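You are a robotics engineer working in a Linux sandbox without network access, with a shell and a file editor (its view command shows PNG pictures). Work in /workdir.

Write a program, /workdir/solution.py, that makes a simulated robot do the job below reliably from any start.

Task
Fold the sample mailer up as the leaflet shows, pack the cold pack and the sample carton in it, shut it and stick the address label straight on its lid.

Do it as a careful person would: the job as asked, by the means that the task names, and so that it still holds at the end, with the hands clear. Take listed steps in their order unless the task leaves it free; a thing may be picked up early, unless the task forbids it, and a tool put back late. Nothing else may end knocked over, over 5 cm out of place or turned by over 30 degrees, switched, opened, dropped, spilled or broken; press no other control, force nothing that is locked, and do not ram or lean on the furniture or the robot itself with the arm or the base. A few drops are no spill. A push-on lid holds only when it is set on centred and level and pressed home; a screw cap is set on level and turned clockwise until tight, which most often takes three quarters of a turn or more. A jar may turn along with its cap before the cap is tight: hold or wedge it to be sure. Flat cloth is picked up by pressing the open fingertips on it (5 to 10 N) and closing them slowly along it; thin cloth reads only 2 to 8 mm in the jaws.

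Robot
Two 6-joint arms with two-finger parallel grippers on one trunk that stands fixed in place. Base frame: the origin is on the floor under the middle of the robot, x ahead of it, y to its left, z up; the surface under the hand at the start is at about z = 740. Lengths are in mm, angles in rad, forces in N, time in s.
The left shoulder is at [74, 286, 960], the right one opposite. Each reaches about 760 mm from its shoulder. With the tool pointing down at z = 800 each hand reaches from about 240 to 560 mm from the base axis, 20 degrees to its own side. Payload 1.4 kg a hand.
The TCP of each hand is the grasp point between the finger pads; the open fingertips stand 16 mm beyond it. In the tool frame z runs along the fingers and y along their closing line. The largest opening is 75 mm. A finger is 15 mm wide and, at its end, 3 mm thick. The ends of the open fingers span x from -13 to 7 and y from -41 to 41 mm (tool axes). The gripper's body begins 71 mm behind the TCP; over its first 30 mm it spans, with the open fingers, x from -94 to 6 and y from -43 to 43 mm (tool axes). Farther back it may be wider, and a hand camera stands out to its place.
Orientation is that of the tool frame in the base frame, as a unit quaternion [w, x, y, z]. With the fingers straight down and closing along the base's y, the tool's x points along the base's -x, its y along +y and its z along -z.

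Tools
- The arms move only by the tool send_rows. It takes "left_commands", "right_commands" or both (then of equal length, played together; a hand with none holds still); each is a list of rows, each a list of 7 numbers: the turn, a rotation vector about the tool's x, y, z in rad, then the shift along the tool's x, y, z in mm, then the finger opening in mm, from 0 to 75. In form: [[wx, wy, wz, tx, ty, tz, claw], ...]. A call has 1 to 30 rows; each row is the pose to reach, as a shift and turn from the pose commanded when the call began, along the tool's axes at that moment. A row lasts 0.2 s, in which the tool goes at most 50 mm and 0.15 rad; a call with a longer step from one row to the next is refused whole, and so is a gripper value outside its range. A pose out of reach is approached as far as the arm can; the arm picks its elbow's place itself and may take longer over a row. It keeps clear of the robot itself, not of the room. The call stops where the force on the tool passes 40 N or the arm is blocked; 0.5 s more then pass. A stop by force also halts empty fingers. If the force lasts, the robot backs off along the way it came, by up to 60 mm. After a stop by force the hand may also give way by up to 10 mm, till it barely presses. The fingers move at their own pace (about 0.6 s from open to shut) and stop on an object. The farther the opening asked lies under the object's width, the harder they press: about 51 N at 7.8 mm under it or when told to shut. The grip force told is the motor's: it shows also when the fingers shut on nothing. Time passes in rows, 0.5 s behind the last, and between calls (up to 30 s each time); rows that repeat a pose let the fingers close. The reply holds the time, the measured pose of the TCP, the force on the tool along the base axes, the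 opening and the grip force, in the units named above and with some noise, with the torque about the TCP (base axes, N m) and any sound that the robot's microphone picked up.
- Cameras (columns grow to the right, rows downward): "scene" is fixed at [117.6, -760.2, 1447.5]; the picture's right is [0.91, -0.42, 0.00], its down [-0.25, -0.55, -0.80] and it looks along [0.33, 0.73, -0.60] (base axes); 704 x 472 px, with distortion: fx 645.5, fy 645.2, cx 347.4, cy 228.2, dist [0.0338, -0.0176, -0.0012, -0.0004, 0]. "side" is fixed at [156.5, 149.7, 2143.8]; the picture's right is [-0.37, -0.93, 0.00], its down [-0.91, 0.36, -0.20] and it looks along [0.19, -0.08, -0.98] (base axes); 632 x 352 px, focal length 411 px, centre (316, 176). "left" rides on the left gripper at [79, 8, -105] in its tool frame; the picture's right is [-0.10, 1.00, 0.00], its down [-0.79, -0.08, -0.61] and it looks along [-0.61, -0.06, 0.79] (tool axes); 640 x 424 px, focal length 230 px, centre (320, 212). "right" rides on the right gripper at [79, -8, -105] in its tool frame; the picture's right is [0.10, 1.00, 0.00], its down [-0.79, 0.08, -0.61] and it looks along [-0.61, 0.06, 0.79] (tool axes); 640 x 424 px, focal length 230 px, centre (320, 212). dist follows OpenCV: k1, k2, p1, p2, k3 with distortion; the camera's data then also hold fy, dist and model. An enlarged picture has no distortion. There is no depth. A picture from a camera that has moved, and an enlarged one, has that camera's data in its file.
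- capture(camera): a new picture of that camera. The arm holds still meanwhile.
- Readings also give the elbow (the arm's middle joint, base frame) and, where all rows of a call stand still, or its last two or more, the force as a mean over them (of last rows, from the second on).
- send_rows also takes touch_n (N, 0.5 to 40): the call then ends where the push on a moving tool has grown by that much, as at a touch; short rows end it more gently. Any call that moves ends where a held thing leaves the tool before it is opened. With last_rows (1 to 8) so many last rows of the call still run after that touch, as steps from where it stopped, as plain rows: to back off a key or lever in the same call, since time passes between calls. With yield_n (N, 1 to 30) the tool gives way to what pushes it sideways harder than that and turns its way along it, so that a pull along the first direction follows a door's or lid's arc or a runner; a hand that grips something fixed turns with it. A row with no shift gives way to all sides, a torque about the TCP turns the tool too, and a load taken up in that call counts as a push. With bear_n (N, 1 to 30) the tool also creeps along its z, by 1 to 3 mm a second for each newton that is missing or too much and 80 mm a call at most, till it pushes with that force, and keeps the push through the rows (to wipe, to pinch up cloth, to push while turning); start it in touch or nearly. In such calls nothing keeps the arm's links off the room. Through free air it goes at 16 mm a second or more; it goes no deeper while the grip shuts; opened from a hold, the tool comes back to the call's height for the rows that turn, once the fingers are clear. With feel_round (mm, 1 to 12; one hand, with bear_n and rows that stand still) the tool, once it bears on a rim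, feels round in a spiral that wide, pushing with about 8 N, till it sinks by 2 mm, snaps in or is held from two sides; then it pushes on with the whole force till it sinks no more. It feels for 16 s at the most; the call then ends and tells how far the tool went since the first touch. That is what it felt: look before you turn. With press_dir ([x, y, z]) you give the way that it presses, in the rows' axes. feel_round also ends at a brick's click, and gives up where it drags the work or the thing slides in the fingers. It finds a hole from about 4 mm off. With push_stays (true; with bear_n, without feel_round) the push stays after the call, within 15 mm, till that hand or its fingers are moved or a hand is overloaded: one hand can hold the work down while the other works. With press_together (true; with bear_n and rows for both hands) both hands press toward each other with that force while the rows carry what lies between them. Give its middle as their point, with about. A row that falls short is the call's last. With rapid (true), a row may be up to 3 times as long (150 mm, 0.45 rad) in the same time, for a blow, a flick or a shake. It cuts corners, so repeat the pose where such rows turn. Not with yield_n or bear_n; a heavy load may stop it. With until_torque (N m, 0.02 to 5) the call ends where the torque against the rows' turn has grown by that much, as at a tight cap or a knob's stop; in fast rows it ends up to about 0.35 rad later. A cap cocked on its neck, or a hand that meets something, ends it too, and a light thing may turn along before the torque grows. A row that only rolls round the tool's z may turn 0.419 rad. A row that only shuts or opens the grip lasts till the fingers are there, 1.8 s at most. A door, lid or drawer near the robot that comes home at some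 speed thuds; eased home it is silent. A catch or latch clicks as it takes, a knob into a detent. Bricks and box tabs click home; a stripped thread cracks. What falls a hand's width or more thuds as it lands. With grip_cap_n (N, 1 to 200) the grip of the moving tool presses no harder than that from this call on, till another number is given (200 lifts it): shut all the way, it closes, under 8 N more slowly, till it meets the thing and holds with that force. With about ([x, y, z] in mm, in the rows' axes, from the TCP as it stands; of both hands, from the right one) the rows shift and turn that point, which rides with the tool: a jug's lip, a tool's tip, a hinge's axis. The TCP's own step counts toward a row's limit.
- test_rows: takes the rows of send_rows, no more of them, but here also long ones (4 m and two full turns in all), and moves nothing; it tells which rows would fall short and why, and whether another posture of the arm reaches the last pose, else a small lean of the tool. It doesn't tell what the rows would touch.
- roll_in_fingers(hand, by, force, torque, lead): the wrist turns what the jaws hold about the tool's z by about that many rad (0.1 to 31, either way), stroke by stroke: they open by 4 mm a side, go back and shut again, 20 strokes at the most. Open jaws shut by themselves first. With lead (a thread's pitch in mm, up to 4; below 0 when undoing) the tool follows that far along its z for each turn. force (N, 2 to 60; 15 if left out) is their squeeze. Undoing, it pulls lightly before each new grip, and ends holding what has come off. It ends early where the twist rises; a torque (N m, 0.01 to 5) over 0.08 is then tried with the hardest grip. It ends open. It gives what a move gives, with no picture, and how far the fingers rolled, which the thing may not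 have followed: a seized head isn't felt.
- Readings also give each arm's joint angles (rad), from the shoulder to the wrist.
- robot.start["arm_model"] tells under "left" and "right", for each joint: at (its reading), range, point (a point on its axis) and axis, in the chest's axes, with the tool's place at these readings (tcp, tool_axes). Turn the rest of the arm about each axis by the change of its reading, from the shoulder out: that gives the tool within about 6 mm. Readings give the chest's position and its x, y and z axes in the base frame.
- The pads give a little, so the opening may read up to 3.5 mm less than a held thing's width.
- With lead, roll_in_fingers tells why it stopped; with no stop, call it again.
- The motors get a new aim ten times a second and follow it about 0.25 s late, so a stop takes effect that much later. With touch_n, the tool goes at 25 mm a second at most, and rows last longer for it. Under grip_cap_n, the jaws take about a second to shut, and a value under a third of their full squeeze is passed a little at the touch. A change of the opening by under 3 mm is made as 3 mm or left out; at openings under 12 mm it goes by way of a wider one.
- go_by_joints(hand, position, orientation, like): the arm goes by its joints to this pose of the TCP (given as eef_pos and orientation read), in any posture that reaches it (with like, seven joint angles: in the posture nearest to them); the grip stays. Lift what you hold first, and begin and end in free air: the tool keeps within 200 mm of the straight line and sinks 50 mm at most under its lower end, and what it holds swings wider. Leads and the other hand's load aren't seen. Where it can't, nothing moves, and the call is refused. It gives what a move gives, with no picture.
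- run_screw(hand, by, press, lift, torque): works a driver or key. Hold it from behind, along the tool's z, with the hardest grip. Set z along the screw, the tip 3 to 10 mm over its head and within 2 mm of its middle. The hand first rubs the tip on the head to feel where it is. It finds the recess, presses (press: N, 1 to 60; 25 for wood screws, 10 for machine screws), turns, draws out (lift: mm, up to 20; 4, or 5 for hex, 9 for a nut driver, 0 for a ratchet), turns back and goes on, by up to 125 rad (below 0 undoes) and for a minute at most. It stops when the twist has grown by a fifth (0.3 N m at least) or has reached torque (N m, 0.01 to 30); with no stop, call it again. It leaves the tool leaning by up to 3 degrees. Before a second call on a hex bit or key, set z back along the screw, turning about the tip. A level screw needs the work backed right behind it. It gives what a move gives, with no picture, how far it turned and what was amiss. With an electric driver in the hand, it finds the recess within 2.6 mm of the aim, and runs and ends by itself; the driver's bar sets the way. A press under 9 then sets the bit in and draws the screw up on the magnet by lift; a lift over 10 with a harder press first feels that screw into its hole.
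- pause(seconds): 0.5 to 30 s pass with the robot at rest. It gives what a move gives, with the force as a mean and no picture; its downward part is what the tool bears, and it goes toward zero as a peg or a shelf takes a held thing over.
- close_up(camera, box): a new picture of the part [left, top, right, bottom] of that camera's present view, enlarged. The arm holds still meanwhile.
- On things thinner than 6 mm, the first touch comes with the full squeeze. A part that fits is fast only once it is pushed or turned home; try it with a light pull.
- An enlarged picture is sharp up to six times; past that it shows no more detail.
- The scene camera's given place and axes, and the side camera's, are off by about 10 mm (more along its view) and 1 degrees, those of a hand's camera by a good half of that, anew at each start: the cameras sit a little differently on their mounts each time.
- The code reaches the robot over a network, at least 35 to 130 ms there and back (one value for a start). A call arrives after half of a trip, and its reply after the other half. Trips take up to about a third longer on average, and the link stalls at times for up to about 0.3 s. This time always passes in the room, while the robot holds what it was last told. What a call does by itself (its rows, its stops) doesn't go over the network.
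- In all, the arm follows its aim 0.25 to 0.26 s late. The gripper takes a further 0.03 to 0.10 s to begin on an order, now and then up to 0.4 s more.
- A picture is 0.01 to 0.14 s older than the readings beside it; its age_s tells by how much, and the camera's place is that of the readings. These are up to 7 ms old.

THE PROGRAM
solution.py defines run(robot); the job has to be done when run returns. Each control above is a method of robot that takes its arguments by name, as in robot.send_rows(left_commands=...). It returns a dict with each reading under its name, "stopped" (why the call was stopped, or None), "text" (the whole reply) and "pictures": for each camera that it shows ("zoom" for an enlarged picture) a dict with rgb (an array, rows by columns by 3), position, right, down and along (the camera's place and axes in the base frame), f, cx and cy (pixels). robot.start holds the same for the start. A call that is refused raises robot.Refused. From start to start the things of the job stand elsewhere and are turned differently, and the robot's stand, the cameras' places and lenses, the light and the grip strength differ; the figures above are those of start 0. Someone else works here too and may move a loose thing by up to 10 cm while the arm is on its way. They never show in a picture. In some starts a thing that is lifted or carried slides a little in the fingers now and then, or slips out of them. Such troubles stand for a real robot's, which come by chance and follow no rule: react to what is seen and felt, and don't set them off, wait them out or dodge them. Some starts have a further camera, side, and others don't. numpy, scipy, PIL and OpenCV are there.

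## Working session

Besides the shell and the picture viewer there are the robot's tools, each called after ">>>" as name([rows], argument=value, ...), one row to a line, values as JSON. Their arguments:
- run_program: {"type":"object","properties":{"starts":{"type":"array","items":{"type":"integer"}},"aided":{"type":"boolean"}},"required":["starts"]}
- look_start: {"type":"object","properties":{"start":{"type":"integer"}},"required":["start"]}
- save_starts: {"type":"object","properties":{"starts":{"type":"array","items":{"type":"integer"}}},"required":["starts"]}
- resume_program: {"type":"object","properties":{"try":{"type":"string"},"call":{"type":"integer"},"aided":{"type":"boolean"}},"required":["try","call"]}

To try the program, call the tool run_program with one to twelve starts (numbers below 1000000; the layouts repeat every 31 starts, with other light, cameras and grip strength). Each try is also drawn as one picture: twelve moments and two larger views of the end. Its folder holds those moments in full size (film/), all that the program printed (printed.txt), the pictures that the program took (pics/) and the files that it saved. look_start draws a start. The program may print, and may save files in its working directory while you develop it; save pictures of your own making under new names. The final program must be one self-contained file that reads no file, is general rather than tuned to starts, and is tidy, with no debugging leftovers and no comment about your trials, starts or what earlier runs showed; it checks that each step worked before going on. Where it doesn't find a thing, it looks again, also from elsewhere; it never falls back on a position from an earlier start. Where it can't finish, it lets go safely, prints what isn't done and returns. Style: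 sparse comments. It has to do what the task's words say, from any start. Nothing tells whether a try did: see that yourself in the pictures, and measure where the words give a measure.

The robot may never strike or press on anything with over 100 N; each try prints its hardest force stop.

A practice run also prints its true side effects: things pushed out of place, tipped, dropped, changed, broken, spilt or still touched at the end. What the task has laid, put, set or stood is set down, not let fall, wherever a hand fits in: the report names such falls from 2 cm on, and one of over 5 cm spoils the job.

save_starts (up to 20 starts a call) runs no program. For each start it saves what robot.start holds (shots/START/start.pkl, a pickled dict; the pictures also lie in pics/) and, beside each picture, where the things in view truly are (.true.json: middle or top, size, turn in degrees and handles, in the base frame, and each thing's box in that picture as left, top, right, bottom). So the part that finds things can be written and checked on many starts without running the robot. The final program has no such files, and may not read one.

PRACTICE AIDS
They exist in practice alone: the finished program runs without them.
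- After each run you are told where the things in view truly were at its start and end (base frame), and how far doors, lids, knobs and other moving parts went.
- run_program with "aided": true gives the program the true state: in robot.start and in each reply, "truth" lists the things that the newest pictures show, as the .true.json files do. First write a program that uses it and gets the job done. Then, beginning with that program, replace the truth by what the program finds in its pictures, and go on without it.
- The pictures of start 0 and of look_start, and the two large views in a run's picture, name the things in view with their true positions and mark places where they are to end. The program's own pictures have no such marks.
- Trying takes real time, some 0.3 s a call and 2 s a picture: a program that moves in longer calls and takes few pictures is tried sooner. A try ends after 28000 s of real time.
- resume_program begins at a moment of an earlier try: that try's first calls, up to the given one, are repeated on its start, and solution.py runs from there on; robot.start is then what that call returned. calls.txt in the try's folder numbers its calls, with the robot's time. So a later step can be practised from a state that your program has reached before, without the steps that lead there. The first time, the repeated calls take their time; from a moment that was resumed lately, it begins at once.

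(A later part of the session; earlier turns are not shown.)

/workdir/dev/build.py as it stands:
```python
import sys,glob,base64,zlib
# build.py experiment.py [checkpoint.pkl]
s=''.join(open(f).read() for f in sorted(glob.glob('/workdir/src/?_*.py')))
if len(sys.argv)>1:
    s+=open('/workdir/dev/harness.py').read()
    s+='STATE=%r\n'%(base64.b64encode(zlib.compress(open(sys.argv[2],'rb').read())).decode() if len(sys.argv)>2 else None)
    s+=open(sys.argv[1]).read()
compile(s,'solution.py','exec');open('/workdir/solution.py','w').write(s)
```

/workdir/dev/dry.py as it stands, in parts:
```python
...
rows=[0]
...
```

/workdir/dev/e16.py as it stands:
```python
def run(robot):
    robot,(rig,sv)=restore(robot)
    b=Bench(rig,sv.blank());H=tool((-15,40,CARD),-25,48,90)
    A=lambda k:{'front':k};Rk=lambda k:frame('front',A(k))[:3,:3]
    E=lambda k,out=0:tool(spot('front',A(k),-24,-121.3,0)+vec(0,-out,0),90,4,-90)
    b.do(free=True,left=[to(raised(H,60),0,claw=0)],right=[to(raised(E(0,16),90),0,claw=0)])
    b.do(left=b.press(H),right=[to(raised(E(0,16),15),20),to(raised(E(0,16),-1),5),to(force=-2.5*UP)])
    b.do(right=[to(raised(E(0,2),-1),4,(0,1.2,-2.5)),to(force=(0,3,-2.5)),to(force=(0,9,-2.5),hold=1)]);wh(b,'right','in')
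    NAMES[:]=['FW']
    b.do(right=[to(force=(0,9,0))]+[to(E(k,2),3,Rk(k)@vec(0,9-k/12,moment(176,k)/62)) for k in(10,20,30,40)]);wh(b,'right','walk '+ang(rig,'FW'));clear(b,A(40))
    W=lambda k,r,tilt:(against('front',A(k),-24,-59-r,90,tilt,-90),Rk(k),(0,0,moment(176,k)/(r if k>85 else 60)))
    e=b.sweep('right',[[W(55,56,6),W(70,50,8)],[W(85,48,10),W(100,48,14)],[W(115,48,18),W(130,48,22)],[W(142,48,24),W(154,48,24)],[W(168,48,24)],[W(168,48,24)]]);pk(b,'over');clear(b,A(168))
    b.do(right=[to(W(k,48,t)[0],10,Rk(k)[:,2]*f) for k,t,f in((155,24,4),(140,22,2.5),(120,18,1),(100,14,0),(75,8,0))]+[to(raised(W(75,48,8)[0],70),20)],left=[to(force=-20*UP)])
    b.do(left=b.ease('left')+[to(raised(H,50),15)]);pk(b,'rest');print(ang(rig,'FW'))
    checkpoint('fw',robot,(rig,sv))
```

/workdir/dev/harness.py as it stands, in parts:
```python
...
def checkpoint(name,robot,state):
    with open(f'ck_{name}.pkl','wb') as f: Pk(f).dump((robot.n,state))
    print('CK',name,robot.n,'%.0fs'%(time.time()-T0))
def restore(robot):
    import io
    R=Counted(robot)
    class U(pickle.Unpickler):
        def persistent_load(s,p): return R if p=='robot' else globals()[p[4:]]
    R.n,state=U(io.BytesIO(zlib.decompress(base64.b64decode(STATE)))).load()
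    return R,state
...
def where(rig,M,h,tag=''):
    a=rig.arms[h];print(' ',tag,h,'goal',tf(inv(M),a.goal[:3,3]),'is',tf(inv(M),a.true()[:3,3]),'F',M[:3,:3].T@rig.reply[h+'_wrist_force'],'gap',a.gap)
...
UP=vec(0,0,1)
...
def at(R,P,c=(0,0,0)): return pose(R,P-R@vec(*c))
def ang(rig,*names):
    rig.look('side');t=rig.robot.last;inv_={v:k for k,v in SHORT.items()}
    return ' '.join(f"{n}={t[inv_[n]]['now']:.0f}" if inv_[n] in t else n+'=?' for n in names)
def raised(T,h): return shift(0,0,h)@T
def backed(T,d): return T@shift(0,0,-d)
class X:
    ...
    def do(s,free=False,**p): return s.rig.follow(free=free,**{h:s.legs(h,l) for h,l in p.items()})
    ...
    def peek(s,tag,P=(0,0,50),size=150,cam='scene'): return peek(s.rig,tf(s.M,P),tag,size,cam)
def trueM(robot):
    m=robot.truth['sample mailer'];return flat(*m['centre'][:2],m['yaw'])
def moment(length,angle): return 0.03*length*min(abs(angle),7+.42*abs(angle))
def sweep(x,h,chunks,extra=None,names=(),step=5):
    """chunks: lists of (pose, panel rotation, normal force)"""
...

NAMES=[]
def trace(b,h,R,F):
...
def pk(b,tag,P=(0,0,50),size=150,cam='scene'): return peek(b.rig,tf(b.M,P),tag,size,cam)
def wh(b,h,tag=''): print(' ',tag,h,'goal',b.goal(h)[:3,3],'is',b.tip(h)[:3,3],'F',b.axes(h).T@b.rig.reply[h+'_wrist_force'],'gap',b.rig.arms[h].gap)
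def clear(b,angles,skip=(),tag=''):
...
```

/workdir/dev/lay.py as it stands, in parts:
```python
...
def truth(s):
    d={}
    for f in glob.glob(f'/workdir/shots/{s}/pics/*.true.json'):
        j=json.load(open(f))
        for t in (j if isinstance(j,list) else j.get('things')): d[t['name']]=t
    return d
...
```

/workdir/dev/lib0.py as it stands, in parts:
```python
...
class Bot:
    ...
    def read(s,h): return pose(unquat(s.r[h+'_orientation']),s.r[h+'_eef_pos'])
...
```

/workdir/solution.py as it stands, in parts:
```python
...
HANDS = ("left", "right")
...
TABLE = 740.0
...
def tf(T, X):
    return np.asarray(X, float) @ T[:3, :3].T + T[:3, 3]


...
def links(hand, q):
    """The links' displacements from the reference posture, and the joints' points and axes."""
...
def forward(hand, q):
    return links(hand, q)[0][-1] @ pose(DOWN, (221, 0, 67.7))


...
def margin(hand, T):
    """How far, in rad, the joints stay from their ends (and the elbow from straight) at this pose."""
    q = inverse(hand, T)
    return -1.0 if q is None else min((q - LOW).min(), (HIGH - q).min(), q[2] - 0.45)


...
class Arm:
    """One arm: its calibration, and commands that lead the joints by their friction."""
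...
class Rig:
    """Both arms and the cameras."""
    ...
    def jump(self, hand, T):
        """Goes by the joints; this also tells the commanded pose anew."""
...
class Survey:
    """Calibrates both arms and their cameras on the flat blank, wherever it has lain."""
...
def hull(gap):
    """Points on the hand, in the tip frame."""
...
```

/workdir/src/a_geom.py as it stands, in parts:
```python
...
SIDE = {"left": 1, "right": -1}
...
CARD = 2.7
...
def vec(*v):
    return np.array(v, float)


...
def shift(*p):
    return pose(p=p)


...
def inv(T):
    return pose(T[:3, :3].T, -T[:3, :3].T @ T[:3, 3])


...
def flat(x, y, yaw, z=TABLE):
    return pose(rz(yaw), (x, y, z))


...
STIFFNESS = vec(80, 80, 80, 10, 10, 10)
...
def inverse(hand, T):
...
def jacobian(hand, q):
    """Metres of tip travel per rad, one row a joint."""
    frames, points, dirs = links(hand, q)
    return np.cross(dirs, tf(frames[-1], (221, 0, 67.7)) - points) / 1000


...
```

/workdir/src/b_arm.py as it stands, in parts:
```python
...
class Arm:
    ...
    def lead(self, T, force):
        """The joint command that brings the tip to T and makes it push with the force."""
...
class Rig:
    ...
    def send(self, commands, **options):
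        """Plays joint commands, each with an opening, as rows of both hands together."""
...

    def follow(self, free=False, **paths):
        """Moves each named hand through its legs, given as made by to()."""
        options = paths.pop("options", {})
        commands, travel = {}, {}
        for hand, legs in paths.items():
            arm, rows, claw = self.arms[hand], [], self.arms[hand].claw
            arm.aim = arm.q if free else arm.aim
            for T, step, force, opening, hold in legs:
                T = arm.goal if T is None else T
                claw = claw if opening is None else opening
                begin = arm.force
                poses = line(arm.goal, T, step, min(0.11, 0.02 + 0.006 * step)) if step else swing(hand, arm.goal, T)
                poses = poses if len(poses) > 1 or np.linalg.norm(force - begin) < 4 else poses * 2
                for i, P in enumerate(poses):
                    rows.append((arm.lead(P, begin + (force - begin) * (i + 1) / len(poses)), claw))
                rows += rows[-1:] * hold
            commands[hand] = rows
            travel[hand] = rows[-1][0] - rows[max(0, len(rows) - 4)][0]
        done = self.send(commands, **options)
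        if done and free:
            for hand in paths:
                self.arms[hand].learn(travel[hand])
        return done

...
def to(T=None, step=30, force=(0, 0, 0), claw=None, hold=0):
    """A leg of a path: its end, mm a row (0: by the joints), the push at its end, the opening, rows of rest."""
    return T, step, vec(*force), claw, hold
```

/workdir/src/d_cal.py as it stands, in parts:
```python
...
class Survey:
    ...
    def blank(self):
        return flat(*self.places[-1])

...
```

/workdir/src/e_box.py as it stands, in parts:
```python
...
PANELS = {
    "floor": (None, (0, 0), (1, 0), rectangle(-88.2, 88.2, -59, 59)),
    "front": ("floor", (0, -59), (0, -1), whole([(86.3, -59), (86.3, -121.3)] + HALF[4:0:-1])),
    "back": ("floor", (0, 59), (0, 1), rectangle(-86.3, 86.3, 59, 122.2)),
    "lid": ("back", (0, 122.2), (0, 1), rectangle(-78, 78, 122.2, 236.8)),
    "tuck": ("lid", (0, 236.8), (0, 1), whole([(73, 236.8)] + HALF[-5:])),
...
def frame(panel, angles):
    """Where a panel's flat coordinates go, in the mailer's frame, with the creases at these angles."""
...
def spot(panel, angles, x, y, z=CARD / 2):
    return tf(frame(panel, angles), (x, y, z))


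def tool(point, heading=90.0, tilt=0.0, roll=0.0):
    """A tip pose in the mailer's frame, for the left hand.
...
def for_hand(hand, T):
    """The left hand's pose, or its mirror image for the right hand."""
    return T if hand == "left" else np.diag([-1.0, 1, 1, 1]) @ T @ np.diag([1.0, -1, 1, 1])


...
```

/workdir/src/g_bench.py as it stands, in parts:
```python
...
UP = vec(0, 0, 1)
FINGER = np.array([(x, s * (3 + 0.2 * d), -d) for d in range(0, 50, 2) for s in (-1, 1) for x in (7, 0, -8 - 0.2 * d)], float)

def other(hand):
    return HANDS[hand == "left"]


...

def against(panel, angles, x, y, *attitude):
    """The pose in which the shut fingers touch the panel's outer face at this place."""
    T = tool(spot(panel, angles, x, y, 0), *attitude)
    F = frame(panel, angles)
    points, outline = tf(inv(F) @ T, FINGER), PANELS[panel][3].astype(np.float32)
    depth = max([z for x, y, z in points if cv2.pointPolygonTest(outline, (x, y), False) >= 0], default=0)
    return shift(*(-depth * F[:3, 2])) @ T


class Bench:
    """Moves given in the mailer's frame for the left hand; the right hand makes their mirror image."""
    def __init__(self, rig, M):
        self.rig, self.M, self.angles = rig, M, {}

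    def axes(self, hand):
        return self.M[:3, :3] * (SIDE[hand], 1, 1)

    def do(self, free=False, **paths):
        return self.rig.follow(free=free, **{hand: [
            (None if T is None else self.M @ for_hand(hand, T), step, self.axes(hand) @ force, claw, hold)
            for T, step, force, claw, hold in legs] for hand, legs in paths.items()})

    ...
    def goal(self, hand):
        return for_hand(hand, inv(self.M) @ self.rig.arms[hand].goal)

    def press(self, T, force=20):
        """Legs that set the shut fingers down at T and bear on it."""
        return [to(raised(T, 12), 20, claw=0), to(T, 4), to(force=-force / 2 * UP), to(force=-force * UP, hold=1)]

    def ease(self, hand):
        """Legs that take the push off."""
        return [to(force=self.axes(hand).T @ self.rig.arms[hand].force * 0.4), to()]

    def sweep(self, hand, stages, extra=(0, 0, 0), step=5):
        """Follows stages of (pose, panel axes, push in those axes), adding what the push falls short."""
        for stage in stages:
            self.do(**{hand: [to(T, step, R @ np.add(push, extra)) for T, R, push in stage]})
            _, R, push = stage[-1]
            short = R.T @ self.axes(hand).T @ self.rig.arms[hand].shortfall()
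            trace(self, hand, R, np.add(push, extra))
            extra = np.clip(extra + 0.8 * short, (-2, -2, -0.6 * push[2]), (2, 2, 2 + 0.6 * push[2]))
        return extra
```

>>> resume_program(try="026_start16", call=49, aided=true)

```text
start 16: the program ran to its end; ended at 169 s after 28 calls; force stops 0; side effects: parcel is still touched; picture: runs/027_start16/film.png
truly, at the start (base frame, mm): sample mailer middle [441.0, 112.0, 741.0], turned -89.0 degrees; cold pack middle [543.0, 429.0, 749.0], turned 109.0 degrees; sample mailer inside top [445.0, 112.0, 743.0], turned -89.0 degrees; sample carton middle [361.0, 412.0, 749.0], turned 177.0 degrees; address label middle [485.0, -301.0, 816.0], turned -54.0 degrees; sample mailer right front ear middle [355.0, -1.0, 741.0], turned to -0.0 degrees (shut 90.0, open 0.0); sample mailer left front ear middle [349.0, 221.0, 741.0], turned to -0.0 degrees (shut 90.0, open 0.0); sample mailer left inner wall middle [437.0, 301.0, 741.0], turned to 0.0 degrees (shut 90.0, open 0.0); sample mailer left wall top middle [437.0, 267.0, 741.0], turned to 0.0 degrees (shut 90.0, open 0.0); sample mailer left outer wall middle [438.0, 232.0, 741.0], turned to -0.0 degrees (shut 90.0, open 0.0); sample mailer front wall middle [351.0, 110.0, 741.0], turned to 0.0 degrees (shut 90.0, open 0.0); sample mailer right wall top middle [445.0, -43.0, 741.0], turned to 0.0 degrees (shut 90.0, open 0.0); sample mailer right outer wall middle [444.0, -8.0, 741.0], turned to -0.0 degrees (shut 90.0, open 0.0); sample mailer right inner wall middle [446.0, -77.0, 741.0], turned to 0.0 degrees (shut 90.0, open 0.0); sample mailer left back ear middle [528.0, 225.0, 741.0], turned to 0.0 degrees (shut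 90.0, open 0.0); sample mailer right back ear middle [533.0, 3.0, 741.0], turned to 0.0 degrees (shut 90.0, open 0.0)
truly, at the end (base frame, mm): sample mailer middle [396.0, 23.0, 741.0], turned -86.0 degrees; cold pack middle [543.0, 429.0, 749.0], turned 109.0 degrees; sample mailer inside top [400.0, 23.0, 743.0], turned -86.0 degrees; sample carton middle [361.0, 412.0, 749.0], turned 177.0 degrees; address label middle [485.0, -301.0, 816.0], turned -54.0 degrees; sample mailer back wall middle [487.0, 29.0, 742.0], turned to 0.0 degrees (shut 90.0, open 0.0); sample mailer front wall middle [306.0, 16.0, 744.0], turned to 4.9 degrees (shut 90.0, open 0.0); sample mailer left back ear middle [478.0, 140.0, 742.0], turned to 0.1 degrees (shut 90.0, open 0.0); sample mailer left outer wall middle [388.0, 142.0, 742.0], turned to 0.1 degrees (shut 90.0, open 0.0); sample mailer right front ear middle [315.0, -94.0, 744.0], turned to 0.0 degrees (shut 90.0, open 0.0); sample mailer lid middle [575.0, 35.0, 742.0], turned to -0.0 degrees (shut 90.0, open 0.0); sample mailer left wall top middle [386.0, 177.0, 742.0], turned to 0.1 degrees (shut 90.0, open 0.0); sample mailer right back ear middle [493.0, -82.0, 742.0], turned to 0.0 degrees (shut 90.0, open 0.0); sample mailer left front ear middle [300.0, 127.0, 744.0], turned to -0.0 degrees (shut 90.0, open 0.0); sample mailer right outer wall middle [404.0, -97.0, 742.0], turned to 0.1 degrees (shut 90.0, open 0.0); sample mailer left lid wing middle [569.0, 135.0, 742.0], turned to 0.0 degrees (shut 90.0, open 0.0)
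truly, parts that move: sample mailer right front ear turns from 90 (shut) to 0 (open) degrees: -0 at the start, -0 to -0 on the way, 0 at the end; sample mailer left front ear turns from 90 (shut) to 0 (open) degrees: -0 at the start, -0 to -0 on the way, -0 at the end; sample mailer left inner wall turns from 90 (shut) to 0 (open) degrees: 0 at the start, 0 to 0 on the way, 0 at the end; sample mailer left wall top turns from 90 (shut) to 0 (open) degrees: 0 at the start, 0 to 0.1 on the way, 0.1 at the end; sample mailer left outer wall turns from 90 (shut) to 0 (open) degrees: -0 at the start, -0 to 0.1 on the way, 0.1 at the end; sample mailer front wall turns from 90 (shut) to 0 (open) degrees: 0 at the start, 0 to 22.6 on the way, 4.9 at the end; sample mailer right wall top turns from 90 (shut) to 0 (open) degrees: 0 at the start, 0 to 0 on the way, 0 at the end; sample mailer right outer wall turns from 90 (shut) to 0 (open) degrees: -0 at the start, -0 to 0.1 on the way, 0.1 at the end
9 3 4 0 | -120.6 z4: 3.1 r60.8 F-8,-1.6 | z8: 6.0 r61.1 F-8,-1.4 | z12: 27.6 r30.7 F1,-1.3 FW=0
13 2 10 0 | -115.3 z4: 4.2 r56.1 F-10,-1.6 | z8: 7.4 r55.7 F-11,-1.3 | z12: 10.6 r56.2 F-10,-3.1 | z16: 14.1 r55.5 F-9,-2.7 | z22: 19.4 r55.4 F-11,-2.7 | z30: 59.1 r60.2 F1,-0.8 FW=3
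6 2 4 0 | -116.1 z4: 5.1 r56.5 F-4,-1.1 | z8: 6.2 r56.8 F-4,-2.3 | z12: 9.7 r56.1 F-4,-1.5 | z16: 12.2 r56.2 F-3,-3.1 | z22: 17.0 r56.6 F-3,-3.9 | z30: 24.4 r57.3 F-4,-3.9 FW=23
FW=5
```

```bash
cd /workdir && python3 - <<'EOF'
import re
s=open('src/b_arm.py').read()
s=s.replace('''    def follow(self, free=False, **paths):
        """Moves each named hand through its legs, given as made by to()."""
        options = paths.pop("options", {})
        commands, travel = {}, {}
''','''    def follow(self, free=False, brace=None, **paths):
        """Moves each named hand through its legs, given as made by to(); the hand named as brace pushes back."""
        options = paths.pop("options", {})
        commands, travel, pushes = {}, {}, []
''')
s=s.replace('''(i + 1) / len(poses)), claw))
                rows += rows[-1:] * hold
''','''(i + 1) / len(poses)), claw))
                    pushes.append(arm.force)
                rows += rows[-1:] * hold
                pushes += pushes[-1:] * hold
''')
s=s.replace('''        done = self.send(commands, **options)
        if done and free:''','''        if brace:
            arm = self.arms[brace]
            commands[brace] = [(arm.lead(arm.goal, vec(*(-0.55 * push[:2]), arm.force[2])), arm.claw) for push in pushes]
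        done = self.send(commands, **options)
        if done and free:''')
open('src/b_arm.py','w').write(s)
s=open('src/g_bench.py').read()
a=s.index('def moment');b=s.index('def against')
s=s[:a]+s[b:]
s=s.replace('''FINGER = np''','''# N mm a degree that the creases take while they spring.
STIFF = {"front": 14, "back": 14, "lid": 12, "tuck": 11, "ear": 2, "outer": 8, "top": 8, "inner": 8, "wing": 8}
FINGER = np''')
s=s.replace('''        self.rig, self.M, self.angles = rig, M, {}
''','''        self.rig, self.M, self.angles = rig, M, {}

    def moment(self, panel, angle):
        return STIFF[panel.split()[-1]] * max(0, min(angle - self.angles.get(panel, 0), 0.443 * angle + 5))

    def bent(self, panel, angle):
        """Notes the set that a crease keeps after being bent this far."""
        self.angles[panel] = max(self.angles.get(panel, 0), 0.557 * (angle - 9))
''')
s=s.replace('''    def do(self, free=False, **paths):
        return self.rig.follow(free=free, **{''','''    def do(self, free=False, brace=None, **paths):
        return self.rig.follow(free, brace, **{''')
s=s.replace('''extra=(0, 0, 0), step=5):''','''extra=(0, 0, 0), step=5, braced=True):''')
s=s.replace('''self.do(**{hand: [to(T, step, R @''','''self.do(brace=other(hand) if braced else None, **{hand: [to(T, step, R @''')
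open('src/g_bench.py','w').write(s)
s=open('dev/harness.py').read()
a=s.index('def raised(');b=s.index('NAMES=[]')
s=s[:a]+"def trueM(robot):\n    m=robot.truth['sample mailer'];return flat(*m['centre'][:2],m['yaw'])\n"+s[b:]
a=s.index('UP=vec');b=s.index('def ang(')
s=s[:a]+s[b:]
open('dev/harness.py','w').write(s)
EOF
cat > dev/e19.py <<'EOF'
def lift_ear(b,hand,wall,end=36):
    ear='left %s ear'%wall;y=84*(1 if wall=='back' else -1)
    P=lambda k,out=0,up=0:raised(tool(spot(ear,{ear:k},-140.4-out,y,0),0,8,90),up)
    F=lambda k:6*frame(ear,{ear:k})[:3,0];D=-2.5*UP
    b.do(free=True,**{hand:[to(P(0,16,90),0,claw=0),to(P(0,16,15),20),to(P(0,16,-1),5),to(force=D)]})
    b.do(brace=other(hand),**{hand:[to(P(0,2,-1),4,D+(2.5,0,0)),to(force=D+(4.5,0,0)),to(force=F(0)+D/2,hold=1),to(force=F(0))]+[to(P(k,2),3,F(k)) for k in np.linspace(9,end,4)]})
    wh(b,hand,'walk '+ang(b.rig,*NAMES))
    b.do(brace=other(hand),**{hand:[to(P(end,8),8),to(P(end,22),10),to(P(end/2,28),20)]});print('  rest',ang(b.rig,*NAMES))
def lever(b,hand,wall,end=42):
    ear='left %s ear'%wall;s=1 if wall=='back' else -1;y=92*s
    G=lambda k:frame(ear,{ear:30,wall:k})@tool((-99,y,CARD/2),-10 if s>0 else 0,90,90)
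    n=G(0)[:3,1]*np.sign(G(0)[2,1]);wide=shift(*(12*n))@G(0)
    R=lambda k:frame(wall,{wall:k})[:3,:3]
    b.do(free=True,**{hand:[to(shift(-62,0,25)@wide,0,claw=34),to(shift(-58,0,0)@wide,10),to(wide,8)]});wh(b,hand,'in '+ang(b.rig,*NAMES));clear(b,{ear:30})
    b.do(**{hand:[to(G(0),4,claw=0,hold=3)]});wh(b,hand,'shut '+ang(b.rig,*NAMES))
    W=lambda k:(G(k),R(k),(0,0,0.6*b.moment(wall,k)/34))
    b.sweep(hand,[[W(end/3)],[W(2*end/3)],[W(end)],[W(end)]],step=3);clear(b,{ear:30,wall:end});pk(b,'lever',(-80,80*s,20),100)
    b.bent(wall,end);k=b.angles[wall]
    b.do(brace=other(hand),**{hand:[to(G(k),4),to(claw=24,hold=2),to(backed(G(k),50),10)]});print('  rest',ang(b.rig,*NAMES))
def run(robot):
    robot,(rig,sv)=restore(robot)
    b=Bench(rig,sv.blank());H=tool((-15,-10,CARD),50,48,-90)
    NAMES[:]=['BW','LBE','LID','LW']
    b.do(free=True,right=[to(raised(H,60),0,claw=0)]);b.do(right=b.press(H,26))
    lift_ear(b,'left','back')
    checkpoint('ear',robot,(rig,b))
    lever(b,'left','back')
    checkpoint('lever',robot,(rig,b))
    A=lambda k:{'back':k};Rk=lambda k:frame('back',A(k))[:3,:3]
    def W(k,px,py,e,t=0):
        f=(b.moment('back',k)+35*np.cos(np.radians(k)))/(py-59)
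        return (against('back' if py<122 else 'lid',A(k),px,py,5,90-e,90),Rk(k),(0,-t*f,f))
    k=b.angles['back']
    S=lambda px,z:tool((px,126,z),5,62,90)
    b.do(free=True,left=[to(S(-165,40),0,claw=0),to(S(-150,6),10),to(S(-115,6),8)])
    e=b.sweep('left',[[W(k+3,-85,126,27)],[W(k+10,-60,126,26)],[W(45,-55,126,25),W(55,-55,126,25,.1)],[W(68,-55,124,25,.2),W(80,-55,122,25,.3)],[W(92,-55,120,25,.4),W(104,-55,118,25,.4)],[W(114,-55,118,25,.4),W(122,-55,118,27,.4)]]);pk(b,'122');clear(b,A(122));wh(b,'right')
    checkpoint('122',robot,(rig,b))
EOF
python3 dev/build.py dev/e19.py runs/019_start16/ck_placed.pkl && python3 dev/dry.py
```

```text
WARN ['lever:1000', 'run:1013'] 19 {'leftmargin': (0.08, 7)}
clear  ['l: left back ear=5 left outer=32', 'r: floor=16 front=21']
clear  ['l: left back ear=0 left inner=10', 'r: floor=16 front=21']
clear  ['l: left wing=4 back=7', 'r: right wing=4 floor=16']
dry run done; rows 177
```

>>> resume_program(try="019_start16", call=47, aided=true)

```text
start 16: the program ran to its end; ended at 175 s after 36 calls; force stops 0; side effects: parcel is still touched; picture: runs/028_start16/film.png
truly, at the start (base frame, mm): sample mailer middle [441.0, 112.0, 741.0], turned -89.0 degrees; cold pack middle [543.0, 429.0, 749.0], turned 109.0 degrees; sample mailer inside top [445.0, 112.0, 743.0], turned -89.0 degrees; sample carton middle [361.0, 412.0, 749.0], turned 177.0 degrees; address label middle [485.0, -301.0, 816.0], turned -54.0 degrees; sample mailer right front ear middle [355.0, -1.0, 741.0], turned to -0.0 degrees (shut 90.0, open 0.0); sample mailer left front ear middle [349.0, 221.0, 741.0], turned to -0.0 degrees (shut 90.0, open 0.0); sample mailer left inner wall middle [437.0, 301.0, 741.0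], turned to 0.0 degrees (shut 90.0, open 0.0); sample mailer left wall top middle [437.0, 267.0, 741.0], turned to 0.0 degrees (shut 90.0, open 0.0); sample mailer left outer wall middle [438.0, 232.0, 741.0], turned to -0.0 degrees (shut 90.0, open 0.0); sample mailer front wall middle [351.0, 110.0, 741.0], turned to 0.0 degrees (shut 90.0, open 0.0); sample mailer right wall top middle [445.0, -43.0, 741.0], turned to 0.0 degrees (shut 90.0, open 0.0); sample mailer right outer wall middle [444.0, -8.0, 741.0], turned to -0.0 degrees (shut 90.0, open 0.0); sample mailer right inner wall middle [446.0, -77.0, 741.0], turned to 0.0 degrees (shut 90.0, open 0.0); sample mailer left back ear middle [528.0, 225.0, 741.0], turned to 0.0 degrees (shut 90.0, open 0.0); sample mailer right back ear middle [533.0, 3.0, 741.0], turned to 0.0 degrees (shut 90.0, open 0.0)
truly, at the end (base frame, mm): sample mailer middle [394.0, 18.0, 741.0], turned -94.0 degrees; cold pack middle [543.0, 429.0, 749.0], turned 109.0 degrees; sample mailer inside top [398.0, 18.0, 743.0], turned -94.0 degrees; sample carton middle [361.0, 412.0, 749.0], turned 177.0 degrees; address label middle [485.0, -301.0, 816.0], turned -54.0 degrees; sample mailer left outer wall middle [403.0, 138.0, 742.0], turned to 0.1 degrees (shut 90.0, open 0.0); sample mailer front wall middle [304.0, 25.0, 742.0], turned to 0.3 degrees (shut 90.0, open 0.0); sample mailer left wall top middle [406.0, 172.0, 742.0], turned to 0.0 degrees (shut 90.0, open 0.0); sample mailer left front ear middle [314.0, 136.0, 742.0], turned to 0.0 degrees (shut 90.0, open 0.0); sample mailer left back ear middle [489.0, 121.0, 756.0], turned to 15.4 degrees (shut 90.0, open 0.0); sample mailer right outer wall middle [385.0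, -102.0, 742.0], turned to 0.1 degrees (shut 90.0, open 0.0); sample mailer left inner wall middle [409.0, 206.0, 742.0], turned to 0.0 degrees (shut 90.0, open 0.0); sample mailer back wall middle [483.0, 11.0, 750.0], turned to 15.6 degrees (shut 90.0, open 0.0); sample mailer right front ear middle [297.0, -86.0, 742.0], turned to 0.0 degrees (shut 90.0, open 0.0); sample mailer right wall top middle [382.0, -137.0, 742.0], turned to 0.0 degrees (shut 90.0, open 0.0); sample mailer right back ear middle [474.0, -100.0, 750.0], turned to 0.0 degrees (shut 90.0, open 0.0)
truly, parts that move: sample mailer right front ear turns from 90 (shut) to 0 (open) degrees: -0 at the start, -0 to -0 on the way, 0 at the end; sample mailer left front ear turns from 90 (shut) to 0 (open) degrees: -0 at the start, -0 to -0 on the way, 0 at the end; sample mailer left inner wall turns from 90 (shut) to 0 (open) degrees: 0 at the start, 0 to 0 on the way, 0 at the end; sample mailer left wall top turns from 90 (shut) to 0 (open) degrees: 0 at the start, 0 to 0 on the way, 0 at the end; sample mailer left outer wall turns from 90 (shut) to 0 (open) degrees: -0 at the start, -0 to 0.1 on the way, 0.1 at the end; sample mailer front wall turns from 90 (shut) to 0 (open) degrees: 0 at the start, 0 to 0.3 on the way, 0.3 at the end; sample mailer right wall top turns from 90 (shut) to 0 (open) degrees: 0 at the start, 0 to 0 on the way, 0 at the end; sample mailer right outer wall turns from 90 (shut) to 0 (open) degrees: -0 at the start, -0 to 0.1 on the way, 0.1 at the end
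  [49] ["right hand out of reach, approached as far as the arm can: row 12 (row 12: the arm would meet the robot's body; short by 20.0 mm and 0.07 rad)"]
  walk BW=0 LBE=28 LID=? LW=0 left goal [-132.2   84.    34. ] is [-133.1   81.8   24.3] F [-3.   0.9 -0.9] gap 0.0
  rest BW=0 LBE=8 LID=? LW=0
CK ear 54 20s
  in BW=0 LBE=22 LID=? LW=0 left goal [-91.1  92.   18.7] is [-96.5  92.   16.1] F [-2.5  3.4 -0.8] gap 33.9
  shut BW=1 LBE=31 LID=? LW=0 left goal [-97.1  92.    8.4] is [-98.3  94.    9.5] F [-0.4  0.7  2.2] gap 2.0
  at [-97.  89.  16.] lag [ 1. -2. -1.] F [0.  0.  2.8] BW=15 LBE=30 LID=? LW=0
  at [-97.  85.  23.] lag [ 1. -2. -1.] F [ 0.3 -0.2  4.2] BW=29 LBE=30 LID=? LW=0
  at [-97.  79.  29.] lag [ 1. -1. -0.] F [ 0.5 -0.4  5.5] BW=42 LBE=30 LID=? LW=0
  at [-97.  79.  29.] lag [ 1. -1. -0.] F [ 0.7 -0.5  5.4] BW=42 LBE=30 LID=? LW=0
lever ([392.0, 23.0, 741.0], -89.0, 0) FW=0 BW=42 RFE=0 LBE=30 RBE=0 LO=0 LT=0 LI=0 RO=0 RT=0 LW=0
  rest BW=16 LBE=15 LID=? LW=0
CK lever 69 51s
  at [-85. 122.  25.] lag [11. -0.  3.] F [0.  0.  1.1] BW=18 LBE=16 LID=-0 LW=0
  at [-60. 128.  15.] lag [-14.   2. -13.] F [2.  0.2 2.4] BW=16 LBE=15 LID=-1 LW=-1
  at [-55. 114.  44.] lag [-10.   2. -20.] F [-0.1 -0.3  5.2] BW=16 LBE=15 LID=-1 LW=-1
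  at [-55.  84.  61.] lag [ -2.  16. -25.] F [-1.3 -1.9  5.4] BW=16 LBE=15 LID=? LW=-1
  at [-55.  54.  61.] lag [  3.  18. -37.] F [-1.3 -2.8  6.5] BW=16 LBE=15 LID=? LW=?
  at [-55.  35.  56.] lag [  9.  15. -40.] F [-0.9 -3.5  6.5] BW=16 LBE=15 LID=? LW=?
122 ([394.0, 18.0, 741.0], -94.0, 0) FW=0 BW=16 LFE=0 RFE=0 LBE=15 RBE=0 LO=0 LT=0 LI=0 RO=0 RT=0
   right goal [-15.  -10.    2.7] is [-22.1 -11.7  -4.1] F [-1.  -3.3 18.2] gap 0.0
CK 122 83 75s
```

```bash
cd /workdir && cat > dev/dry.py <<'EOF'
"""Plays solution.py against a kinematic stand-in: reach, joint ends, table, beam, other hand (true and commanded poses)."""
import sys,os,pickle,numpy as np
os.makedirs('/workdir/tmp/dry',exist_ok=True);os.chdir('/workdir/tmp/dry')
G={'__name__':'sol'};exec(compile(open('/workdir/solution.py').read(),'solution.py','exec'),G);globals().update({k:v for k,v in G.items() if not k.startswith('__')})
st=pickle.load(open(f'/workdir/shots/{sys.argv[1] if len(sys.argv)>1 else 16}/start.pkl','rb'))
say=print
class Fake:
    Refused=RuntimeError;start=st;n=0
    def __getattr__(s,k):
        def f(**a):
            r=dict(st);r['pictures']={k:st['pictures']['scene'] for k in('scene','side','zoom')}|{h:st['pictures'][h] for h in HANDS} if k in('capture','close_up') else {}
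            r['text']='';return r
        return f
rows=[0];AIM={}
lead0=Arm.lead
def lead(s,T,f):
    c=lead0(s,T,f);AIM[c.tobytes()]=s.aim.copy();return c
BALL=np.array([v for v in np.vstack([np.eye(3),-np.eye(3),[(a,b,c) for a in(-1,1) for b in(-1,1) for c in(-1,1)]])]);BALL=BALL/np.linalg.norm(BALL,axis=1)[:,None]
def cloud(h,q,claw):
    H=hull(claw);pts=links(h,q)[1]
    return np.vstack([tf(forward(h,q),H[H[:,2]<-45])]+[p+38*BALL for p in(pts[3],pts[4],.7*pts[3]+.3*pts[2])])
def send(s,commands,**o):
    n=max(len(c) for c in commands.values());rows[0]+=n;worst={}
    for i in range(n):
        P={};C={}
        for h,arm in s.arms.items():
            if h in commands: arm.command,arm.claw=commands[h][min(i,len(commands[h])-1)];arm.gap=arm.claw;arm.q=AIM.get(arm.command.tobytes(),arm.command)
            P[h]=cloud(h,arm.q,arm.claw);C[h]=cloud(h,arm.command,arm.claw)
            if h in commands:
                beam=lambda P:np.hypot(np.maximum(P[:,0]-165,0),np.maximum(abs(P[:,2]-835)-25,0)).min()
                for k,v,lim in(('margin',min(margin(h,forward(h,arm.q)),margin(h,forward(h,arm.command))+.05),.1),('table',P[h][:,2].min()-TABLE,-8),('beam',min(beam(P[h]),beam(C[h])),BEAM)):
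                    if v<min(lim,worst.get(h[0]+k,(99,))[0]): worst[h[0]+k]=(round(v,2),i)
        for k,Q in(('hands',P),('cmdhands',C)):
            v=np.linalg.norm(Q['left'][::2,None]-Q['right'][None,::2],axis=2).min()
            if v<min(35,worst.get(k,(99,))[0]): worst[k]=(round(v),i)
    if worst:
        f=sys._getframe();L=[]
        while f: L+=[f'{f.f_code.co_name}:{f.f_lineno}'] if f.f_code.co_filename=='solution.py' and f.f_code.co_name not in('follow','do','sweep') else [];f=f.f_back
        say('WARN',L[:2],n,{k:(float(a),b) for k,(a,b) in worst.items()})
    return True
BEAM=float(os.environ.get('BEAM',15))
Arm.lead=lead;Arm.band=lambda s,q:np.zeros(6);Rig.send=send;Rig.settle=lambda *a,**k:None;Arm.learn=lambda *a:None
Survey.add=lambda *a:True;Survey.solve=lambda *a:0
for k in('peek','tell','tipcam','where','keep','checkpoint','print','trace','wh','pk'): G[k]=lambda *a,**k:None
G['ang']=lambda *a:'';G['DRY']=True
G['run'](Fake());say('dry run done; rows',rows[0])
EOF
BEAM=60 python3 dev/dry.py | head -8; python3 dev/build.py dev/e16.py runs/019_start16/ck_placed.pkl; sed -i 's/moment(176,k)/b.moment("front",k)*.37/g' solution.py; python3 dev/dry.py; grep -n "short" runs/028_start16/calls.txt | head -3; sed -n 48,52p runs/028_start16/calls.txt | cut -c1-300
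```

```text
WARN ['run:1010'] 5 {'rbeam': (56.35, 4)}
WARN ['run:1010'] 11 {'rbeam': (0.0, 9)}
WARN ['lift_ear:992', 'run:1011'] 24 {'rbeam': (0.0, 0)}
WARN ['lift_ear:994', 'run:1011'] 6 {'rbeam': (0.0, 0)}
WARN ['lever:1000', 'run:1013'] 19 {'lmargin': (0.08, 7)}
clear  ['l: left back ear=5 left outer=32', 'r: floor=16 front=21']
WARN ['lever:1003', 'run:1013'] 7 {'rbeam': (0.0, 0)}
WARN ['lever:1003', 'run:1013'] 7 {'rbeam': (0.0, 0)}
clear  ['l: floor=16 back=16', 'r: front=31 right front ear=63']
clear  ['l: floor=16 back=16', 'r: front=31 floor=37']
dry run done; rows 101
48 127.0 s send_rows
49 130.0 s send_rows
50 133.0 s send_rows
51 138.4 s send_rows
52 138.5 s capture
```

```bash
cd /workdir && cat > dev/opt.py <<'EOF'
import glob,itertools,numpy as np
exec(''.join(open(f).read() for f in sorted(glob.glob('/workdir/src/?_*.py'))))
np.set_printoptions(precision=1,suppress=True,linewidth=200)
BALL=np.vstack([np.eye(3),-np.eye(3),[(a,b,c) for a in(-1,1) for b in(-1,1) for c in(-1,1)]]);BALL=BALL/np.linalg.norm(BALL,axis=1)[:,None]
PLACES=((380,0),(405,0),(380,80),(405,80))
def cloud(h,q,claw,depth=45):
    H=hull(claw);pts=links(h,q)[1]
    return np.vstack([tf(forward(h,q),H[H[:,2]<-depth])]+[p+38*BALL for p in(pts[3],pts[4],.7*pts[3]+.3*pts[2])])
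def poly_dist(Q,poly):
    A=poly;B=np.roll(poly,-1,0);d=B-A;t=np.clip(((Q[:,None]-A)*d).sum(-1)/(d*d).sum(-1),0,1)
    dist=np.linalg.norm(Q[:,None]-A-t[...,None]*d,axis=-1).min(1)
    cr=((A[:,1]>Q[:,None,1])!=(B[:,1]>Q[:,None,1]))&(Q[:,None,0]<d[:,0]*(Q[:,None,1]-A[:,1])/(d[:,1]+1e-12)+A[:,0])
    return np.where(cr.sum(1)%2,0,dist)
def dense(gap):
    P=[(x,s*(gap/2+t),-d) for d in range(0,88,6) for s in(-1,1) for t in(0,3+.2*d) for x in np.linspace(7,-13-.75*max(0,d-25),2+d//12)]
    P+=[(x,y,z) for x in np.linspace(-94,6,11) for y in np.linspace(-48,48,9) for z in(-87,-102,-117) if z==-87 or abs(y)==48 or x in(-94,6)]
    H=hull(gap);return np.vstack([P,H[H[:,2]<-118],H[-8:]])
def panels(T,angles,gap=0,skip=(),depth=25):
    H=dense(gap);P=tf(T,H[H[:,2]<-depth]);out={}
    for p in PANELS:
        F=frame(p,angles)
        if p in skip or abs(F[2,2]-1)<1e-6: continue
        Q=tf(inv(F),P);out[p]=np.hypot(poly_dist(Q[:,:2],PANELS[p][3]),Q[:,2]-CARD/2).min()
    return out
def rate(hand,T,force=(0,0,0),states=(),gap=0,others=(),skip=(),places=PLACES,depth=25):
    """T, force in left-hand coordinates; others: poses of the other hand in its left-hand coordinates"""
    W=for_hand(hand,T);F=np.array(force)*(SIDE[hand],1,1);r=dict(joint=9,beam=999,hands=999)
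    for x,y in places:
        M=flat(x,y,-90);q=inverse(hand,M@W)
        if q is None: return -9,{}
        c=q+jacobian(hand,q)@(M[:3,:3]@F)/STIFFNESS
        r['joint']=min(r['joint'],margin(hand,M@W),margin(hand,forward(hand,c))+.05)
        if r['joint']<0: return -9,{}
        P=np.vstack([cloud(hand,q,gap),cloud(hand,c,gap)])
        r['beam']=min(r['beam'],np.hypot(np.maximum(P[:,0]-165,0),np.maximum(abs(P[:,2]-835)-25,0)).min())
    for O in others:
        o=other(hand);qo=inverse(o,M@for_hand(o,O))
        if qo is not None: r['hands']=min(r['hands'],np.linalg.norm(cloud(hand,q,gap,20)[::2,None]-cloud(o,qo,0,20)[None,::2],axis=2).min())
    H=dense(gap);r['table']=tf(W,H[H[:,2]<-60])[:,2].min();r['panel']=999
    for a in states:
        d=panels(W,a,gap,skip,depth)
        if d and min(d.values())<r['panel']: r['panel']=min(d.values());r['which']=min(d,key=d.get)
    return min(r['joint']/.25,r['beam']/25,r['hands']/60,(r['table']+2)/14,r['panel']/18),{k:(v if isinstance(v,str) else round(float(v),2 if k=='joint' else 0)) for k,v in r.items()}
def scan(hand,make,grid,n=5,**k):
    res=[(*rate(hand,make(*g),**k),g) for g in itertools.product(*grid)]
    for s,r,g in sorted(res,key=lambda t:-t[0])[:n]: print('%.2f'%s,g,r)
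EOF
cat > tmp/o.py <<'EOF'
exec(open('/workdir/dev/opt.py').read())
L=[against('back',{'back':k},-55,118,5,65,90) for k in(100,125)]
scan('right',lambda y,h,t,r:tool((-15,y,CARD),h,t,r),([-10,-30],range(10,80,15),(40,48,56),(-90,-45,0,45,90)),8,force=(0,0,-22),states=[{'back':k} for k in(110,118,126)],others=L)
EOF
time python3 tmp/o.py
```

```text
0.56 (-10, 70, 40, -90) {'joint': 0.81, 'beam': 14.0, 'hands': 84.0, 'table': 38.0, 'panel': 11.0, 'which': 'lid'}
0.55 (-30, 40, 48, -45) {'joint': 0.52, 'beam': 14.0, 'hands': 118.0, 'table': 15.0, 'panel': 12.0, 'which': 'tuck'}
0.40 (-30, 25, 48, -45) {'joint': 0.52, 'beam': 16.0, 'hands': 124.0, 'table': 15.0, 'panel': 7.0, 'which': 'right wing'}
0.26 (-10, 55, 40, -90) {'joint': 0.67, 'beam': 14.0, 'hands': 99.0, 'table': 38.0, 'panel': 5.0, 'which': 'right wing'}
0.17 (-10, 25, 56, -90) {'joint': 0.18, 'beam': 6.0, 'hands': 121.0, 'table': 12.0, 'panel': 3.0, 'which': 'right wing'}
0.13 (-10, 25, 48, -90) {'joint': 0.15, 'beam': 23.0, 'hands': 117.0, 'table': 25.0, 'panel': 2.0, 'which': 'lid'}
0.07 (-30, 70, 40, -45) {'joint': 0.8, 'beam': 25.0, 'hands': 90.0, 'table': 34.0, 'panel': 1.0, 'which': 'tuck'}
0.06 (-10, 70, 48, 90) {'joint': 0.06, 'beam': 2.0, 'hands': 109.0, 'table': 25.0, 'panel': 1.0, 'which': 'right wing'}
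real	0m3.629s
user	0m3.753s
sys	0m0.068s
```

```bash
cd /workdir && cat > tmp/o.py <<'EOF'
exec(open('/workdir/dev/opt.py').read())
for x,y in((-45,-25),(-60,-25),(-55,-40)):
  print(x,y);scan('right',lambda h,t,r:tool((x,y,CARD),h,t,r),(range(-10,60,10),(44,50,56,62),(-90,-60,-30,0,30,60,90)),4,force=(0,0,-20),states=[{'back':k} for k in(110,118,126,133)])
EOF
time python3 tmp/o.py
```

```text
-45 -25
0.18 (40, 50, -60) {'joint': 0.41, 'beam': 8.0, 'hands': 999.0, 'table': 23.0, 'panel': 3.0, 'which': 'right wing'}
0.18 (30, 56, -60) {'joint': 0.32, 'beam': 11.0, 'hands': 999.0, 'table': 10.0, 'panel': 3.0, 'which': 'right wing'}
0.12 (20, 56, -90) {'joint': 0.04, 'beam': 8.0, 'hands': 999.0, 'table': 12.0, 'panel': 2.0, 'which': 'right wing'}
0.10 (30, 50, -90) {'joint': 0.21, 'beam': 5.0, 'hands': 999.0, 'table': 22.0, 'panel': 2.0, 'which': 'right wing'}
-60 -25
0.24 (30, 56, -60) {'joint': 0.3, 'beam': 11.0, 'hands': 999.0, 'table': 10.0, 'panel': 4.0, 'which': 'right wing'}
0.18 (40, 50, -60) {'joint': 0.37, 'beam': 7.0, 'hands': 999.0, 'table': 23.0, 'panel': 3.0, 'which': 'right wing'}
0.17 (40, 62, 90) {'joint': 0.04, 'beam': 8.0, 'hands': 999.0, 'table': 1.0, 'panel': 5.0, 'which': 'right wing'}
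0.14 (40, 56, 90) {'joint': 0.29, 'beam': 23.0, 'hands': 999.0, 'table': 12.0, 'panel': 2.0, 'which': 'right wing'}
-55 -40
0.31 (20, 56, -60) {'joint': 0.32, 'beam': 15.0, 'hands': 999.0, 'table': 10.0, 'panel': 6.0, 'which': 'right wing'}
0.20 (30, 50, -60) {'joint': 0.34, 'beam': 5.0, 'hands': 999.0, 'table': 23.0, 'panel': 5.0, 'which': 'right wing'}
0.19 (40, 44, -60) {'joint': 0.41, 'beam': 5.0, 'hands': 999.0, 'table': 34.0, 'panel': 5.0, 'which': 'right wing'}
0.12 (40, 56, 90) {'joint': 0.23, 'beam': 13.0, 'hands': 999.0, 'table': 12.0, 'panel': 2.0, 'which': 'right wing'}
real	0m11.860s
user	0m11.983s
sys	0m0.044s
```

```bash
cd /workdir && cat > dev/e20.py <<'EOF'
def run(robot):
    robot,(rig,b)=restore(robot)
    H=tool((-52,-32,CARD),25,53,-60)
    NAMES[:]=['BW','LBE','LID','LW','RW']
    b.do(right=b.ease('right')+[to(raised(b.goal('right'),30),10)])
    rig.jump('right',b.M@for_hand('right',raised(H,50)))
    b.do(right=b.press(H,20))
    A=lambda k:{'back':k};Rk=lambda k:frame('back',A(k))[:3,:3]
    STIFF['back']=9
    def W(k,px,py,e,t=0,f=None):
        f=(b.moment('back',k)+35*np.cos(np.radians(k)))/(py-59) if f is None else f
        return (against('back' if py<122 else 'lid',A(k),px,py,5,90-e,90),Rk(k),(0,-t*f,f))
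    S=lambda px,z:tool((px,128,z),5,63,90)
    b.do(free=True,left=[to(S(-165,40),0,claw=0),to(S(-150,5),10),to(S(-115,5),8)])
    b.do(left=[to(S(-85,5),6,(1,0,.5)),to(S(-60,8),5,(1.5,0,1.5))]);wh(b,'left',ang(rig,*NAMES))
    e=b.sweep('left',[[W(35,-55,126,26)],[W(45,-55,126,25),W(55,-55,126,25,.1)],[W(68,-55,124,25,.2),W(80,-55,122,25,.3)],[W(92,-55,120,25,.3),W(104,-55,118,25,.3)],[W(114,-55,118,25,.3),W(122,-55,118,27,.3)],[W(132,-55,118,29,.35)]]);pk(b,'132');wh(b,'right')
    checkpoint('132',robot,(rig,b))
    b.do(right=[to(force=(0,0,-8)),to(),to(raised(H,8),8),to(tool((-130,-50,14),25,53,-60),25),to(tool((-200,-50,50),40,40,-60),25),to(tool((-220,-20,120),70,20,-40),30)]);pk(b,'gone')
    e=b.sweep('left',[[W(k,-55,116,el,t)] for k,el,t in((144,32,.3),(156,35,.2),(168,38,.1),(168,38,.1))],e,braced=False);pk(b,'168')
    b.bent('back',168)
    b.do(left=[to(T,10,R@F) for T,R,F in[W(k,-55,116,el,t) for k,el,t in((150,34,.25),(130,29,.35),(110,25,.3),(90,25,0))]]+[to(W(65,-55,116,25)[0],10),to(shift(-120,0,0)@W(65,-55,116,25)[0],20),to(shift(-140,0,80)@W(65,-55,116,25)[0],30,hold=2)]);pk(b,'free');print(ang(rig,*NAMES))
    checkpoint('bw',robot,(rig,b))
EOF
python3 dev/build.py dev/e20.py runs/028_start16/ck_lever.pkl && sed -i 's/^def run(robot):/Rig.jump=(lambda s,h,T:s.follow(**{h:[to(T,0)]})) if "tmp" in __import__("os").getcwd() and "dry" in __import__("os").getcwd() else Rig.jump\ndef run(robot):/' solution.py && python3 dev/dry.py
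```

```text
WARN ['run:992'] 7 {'rbeam': (4.07, 0)}
dry run done; rows 136
```

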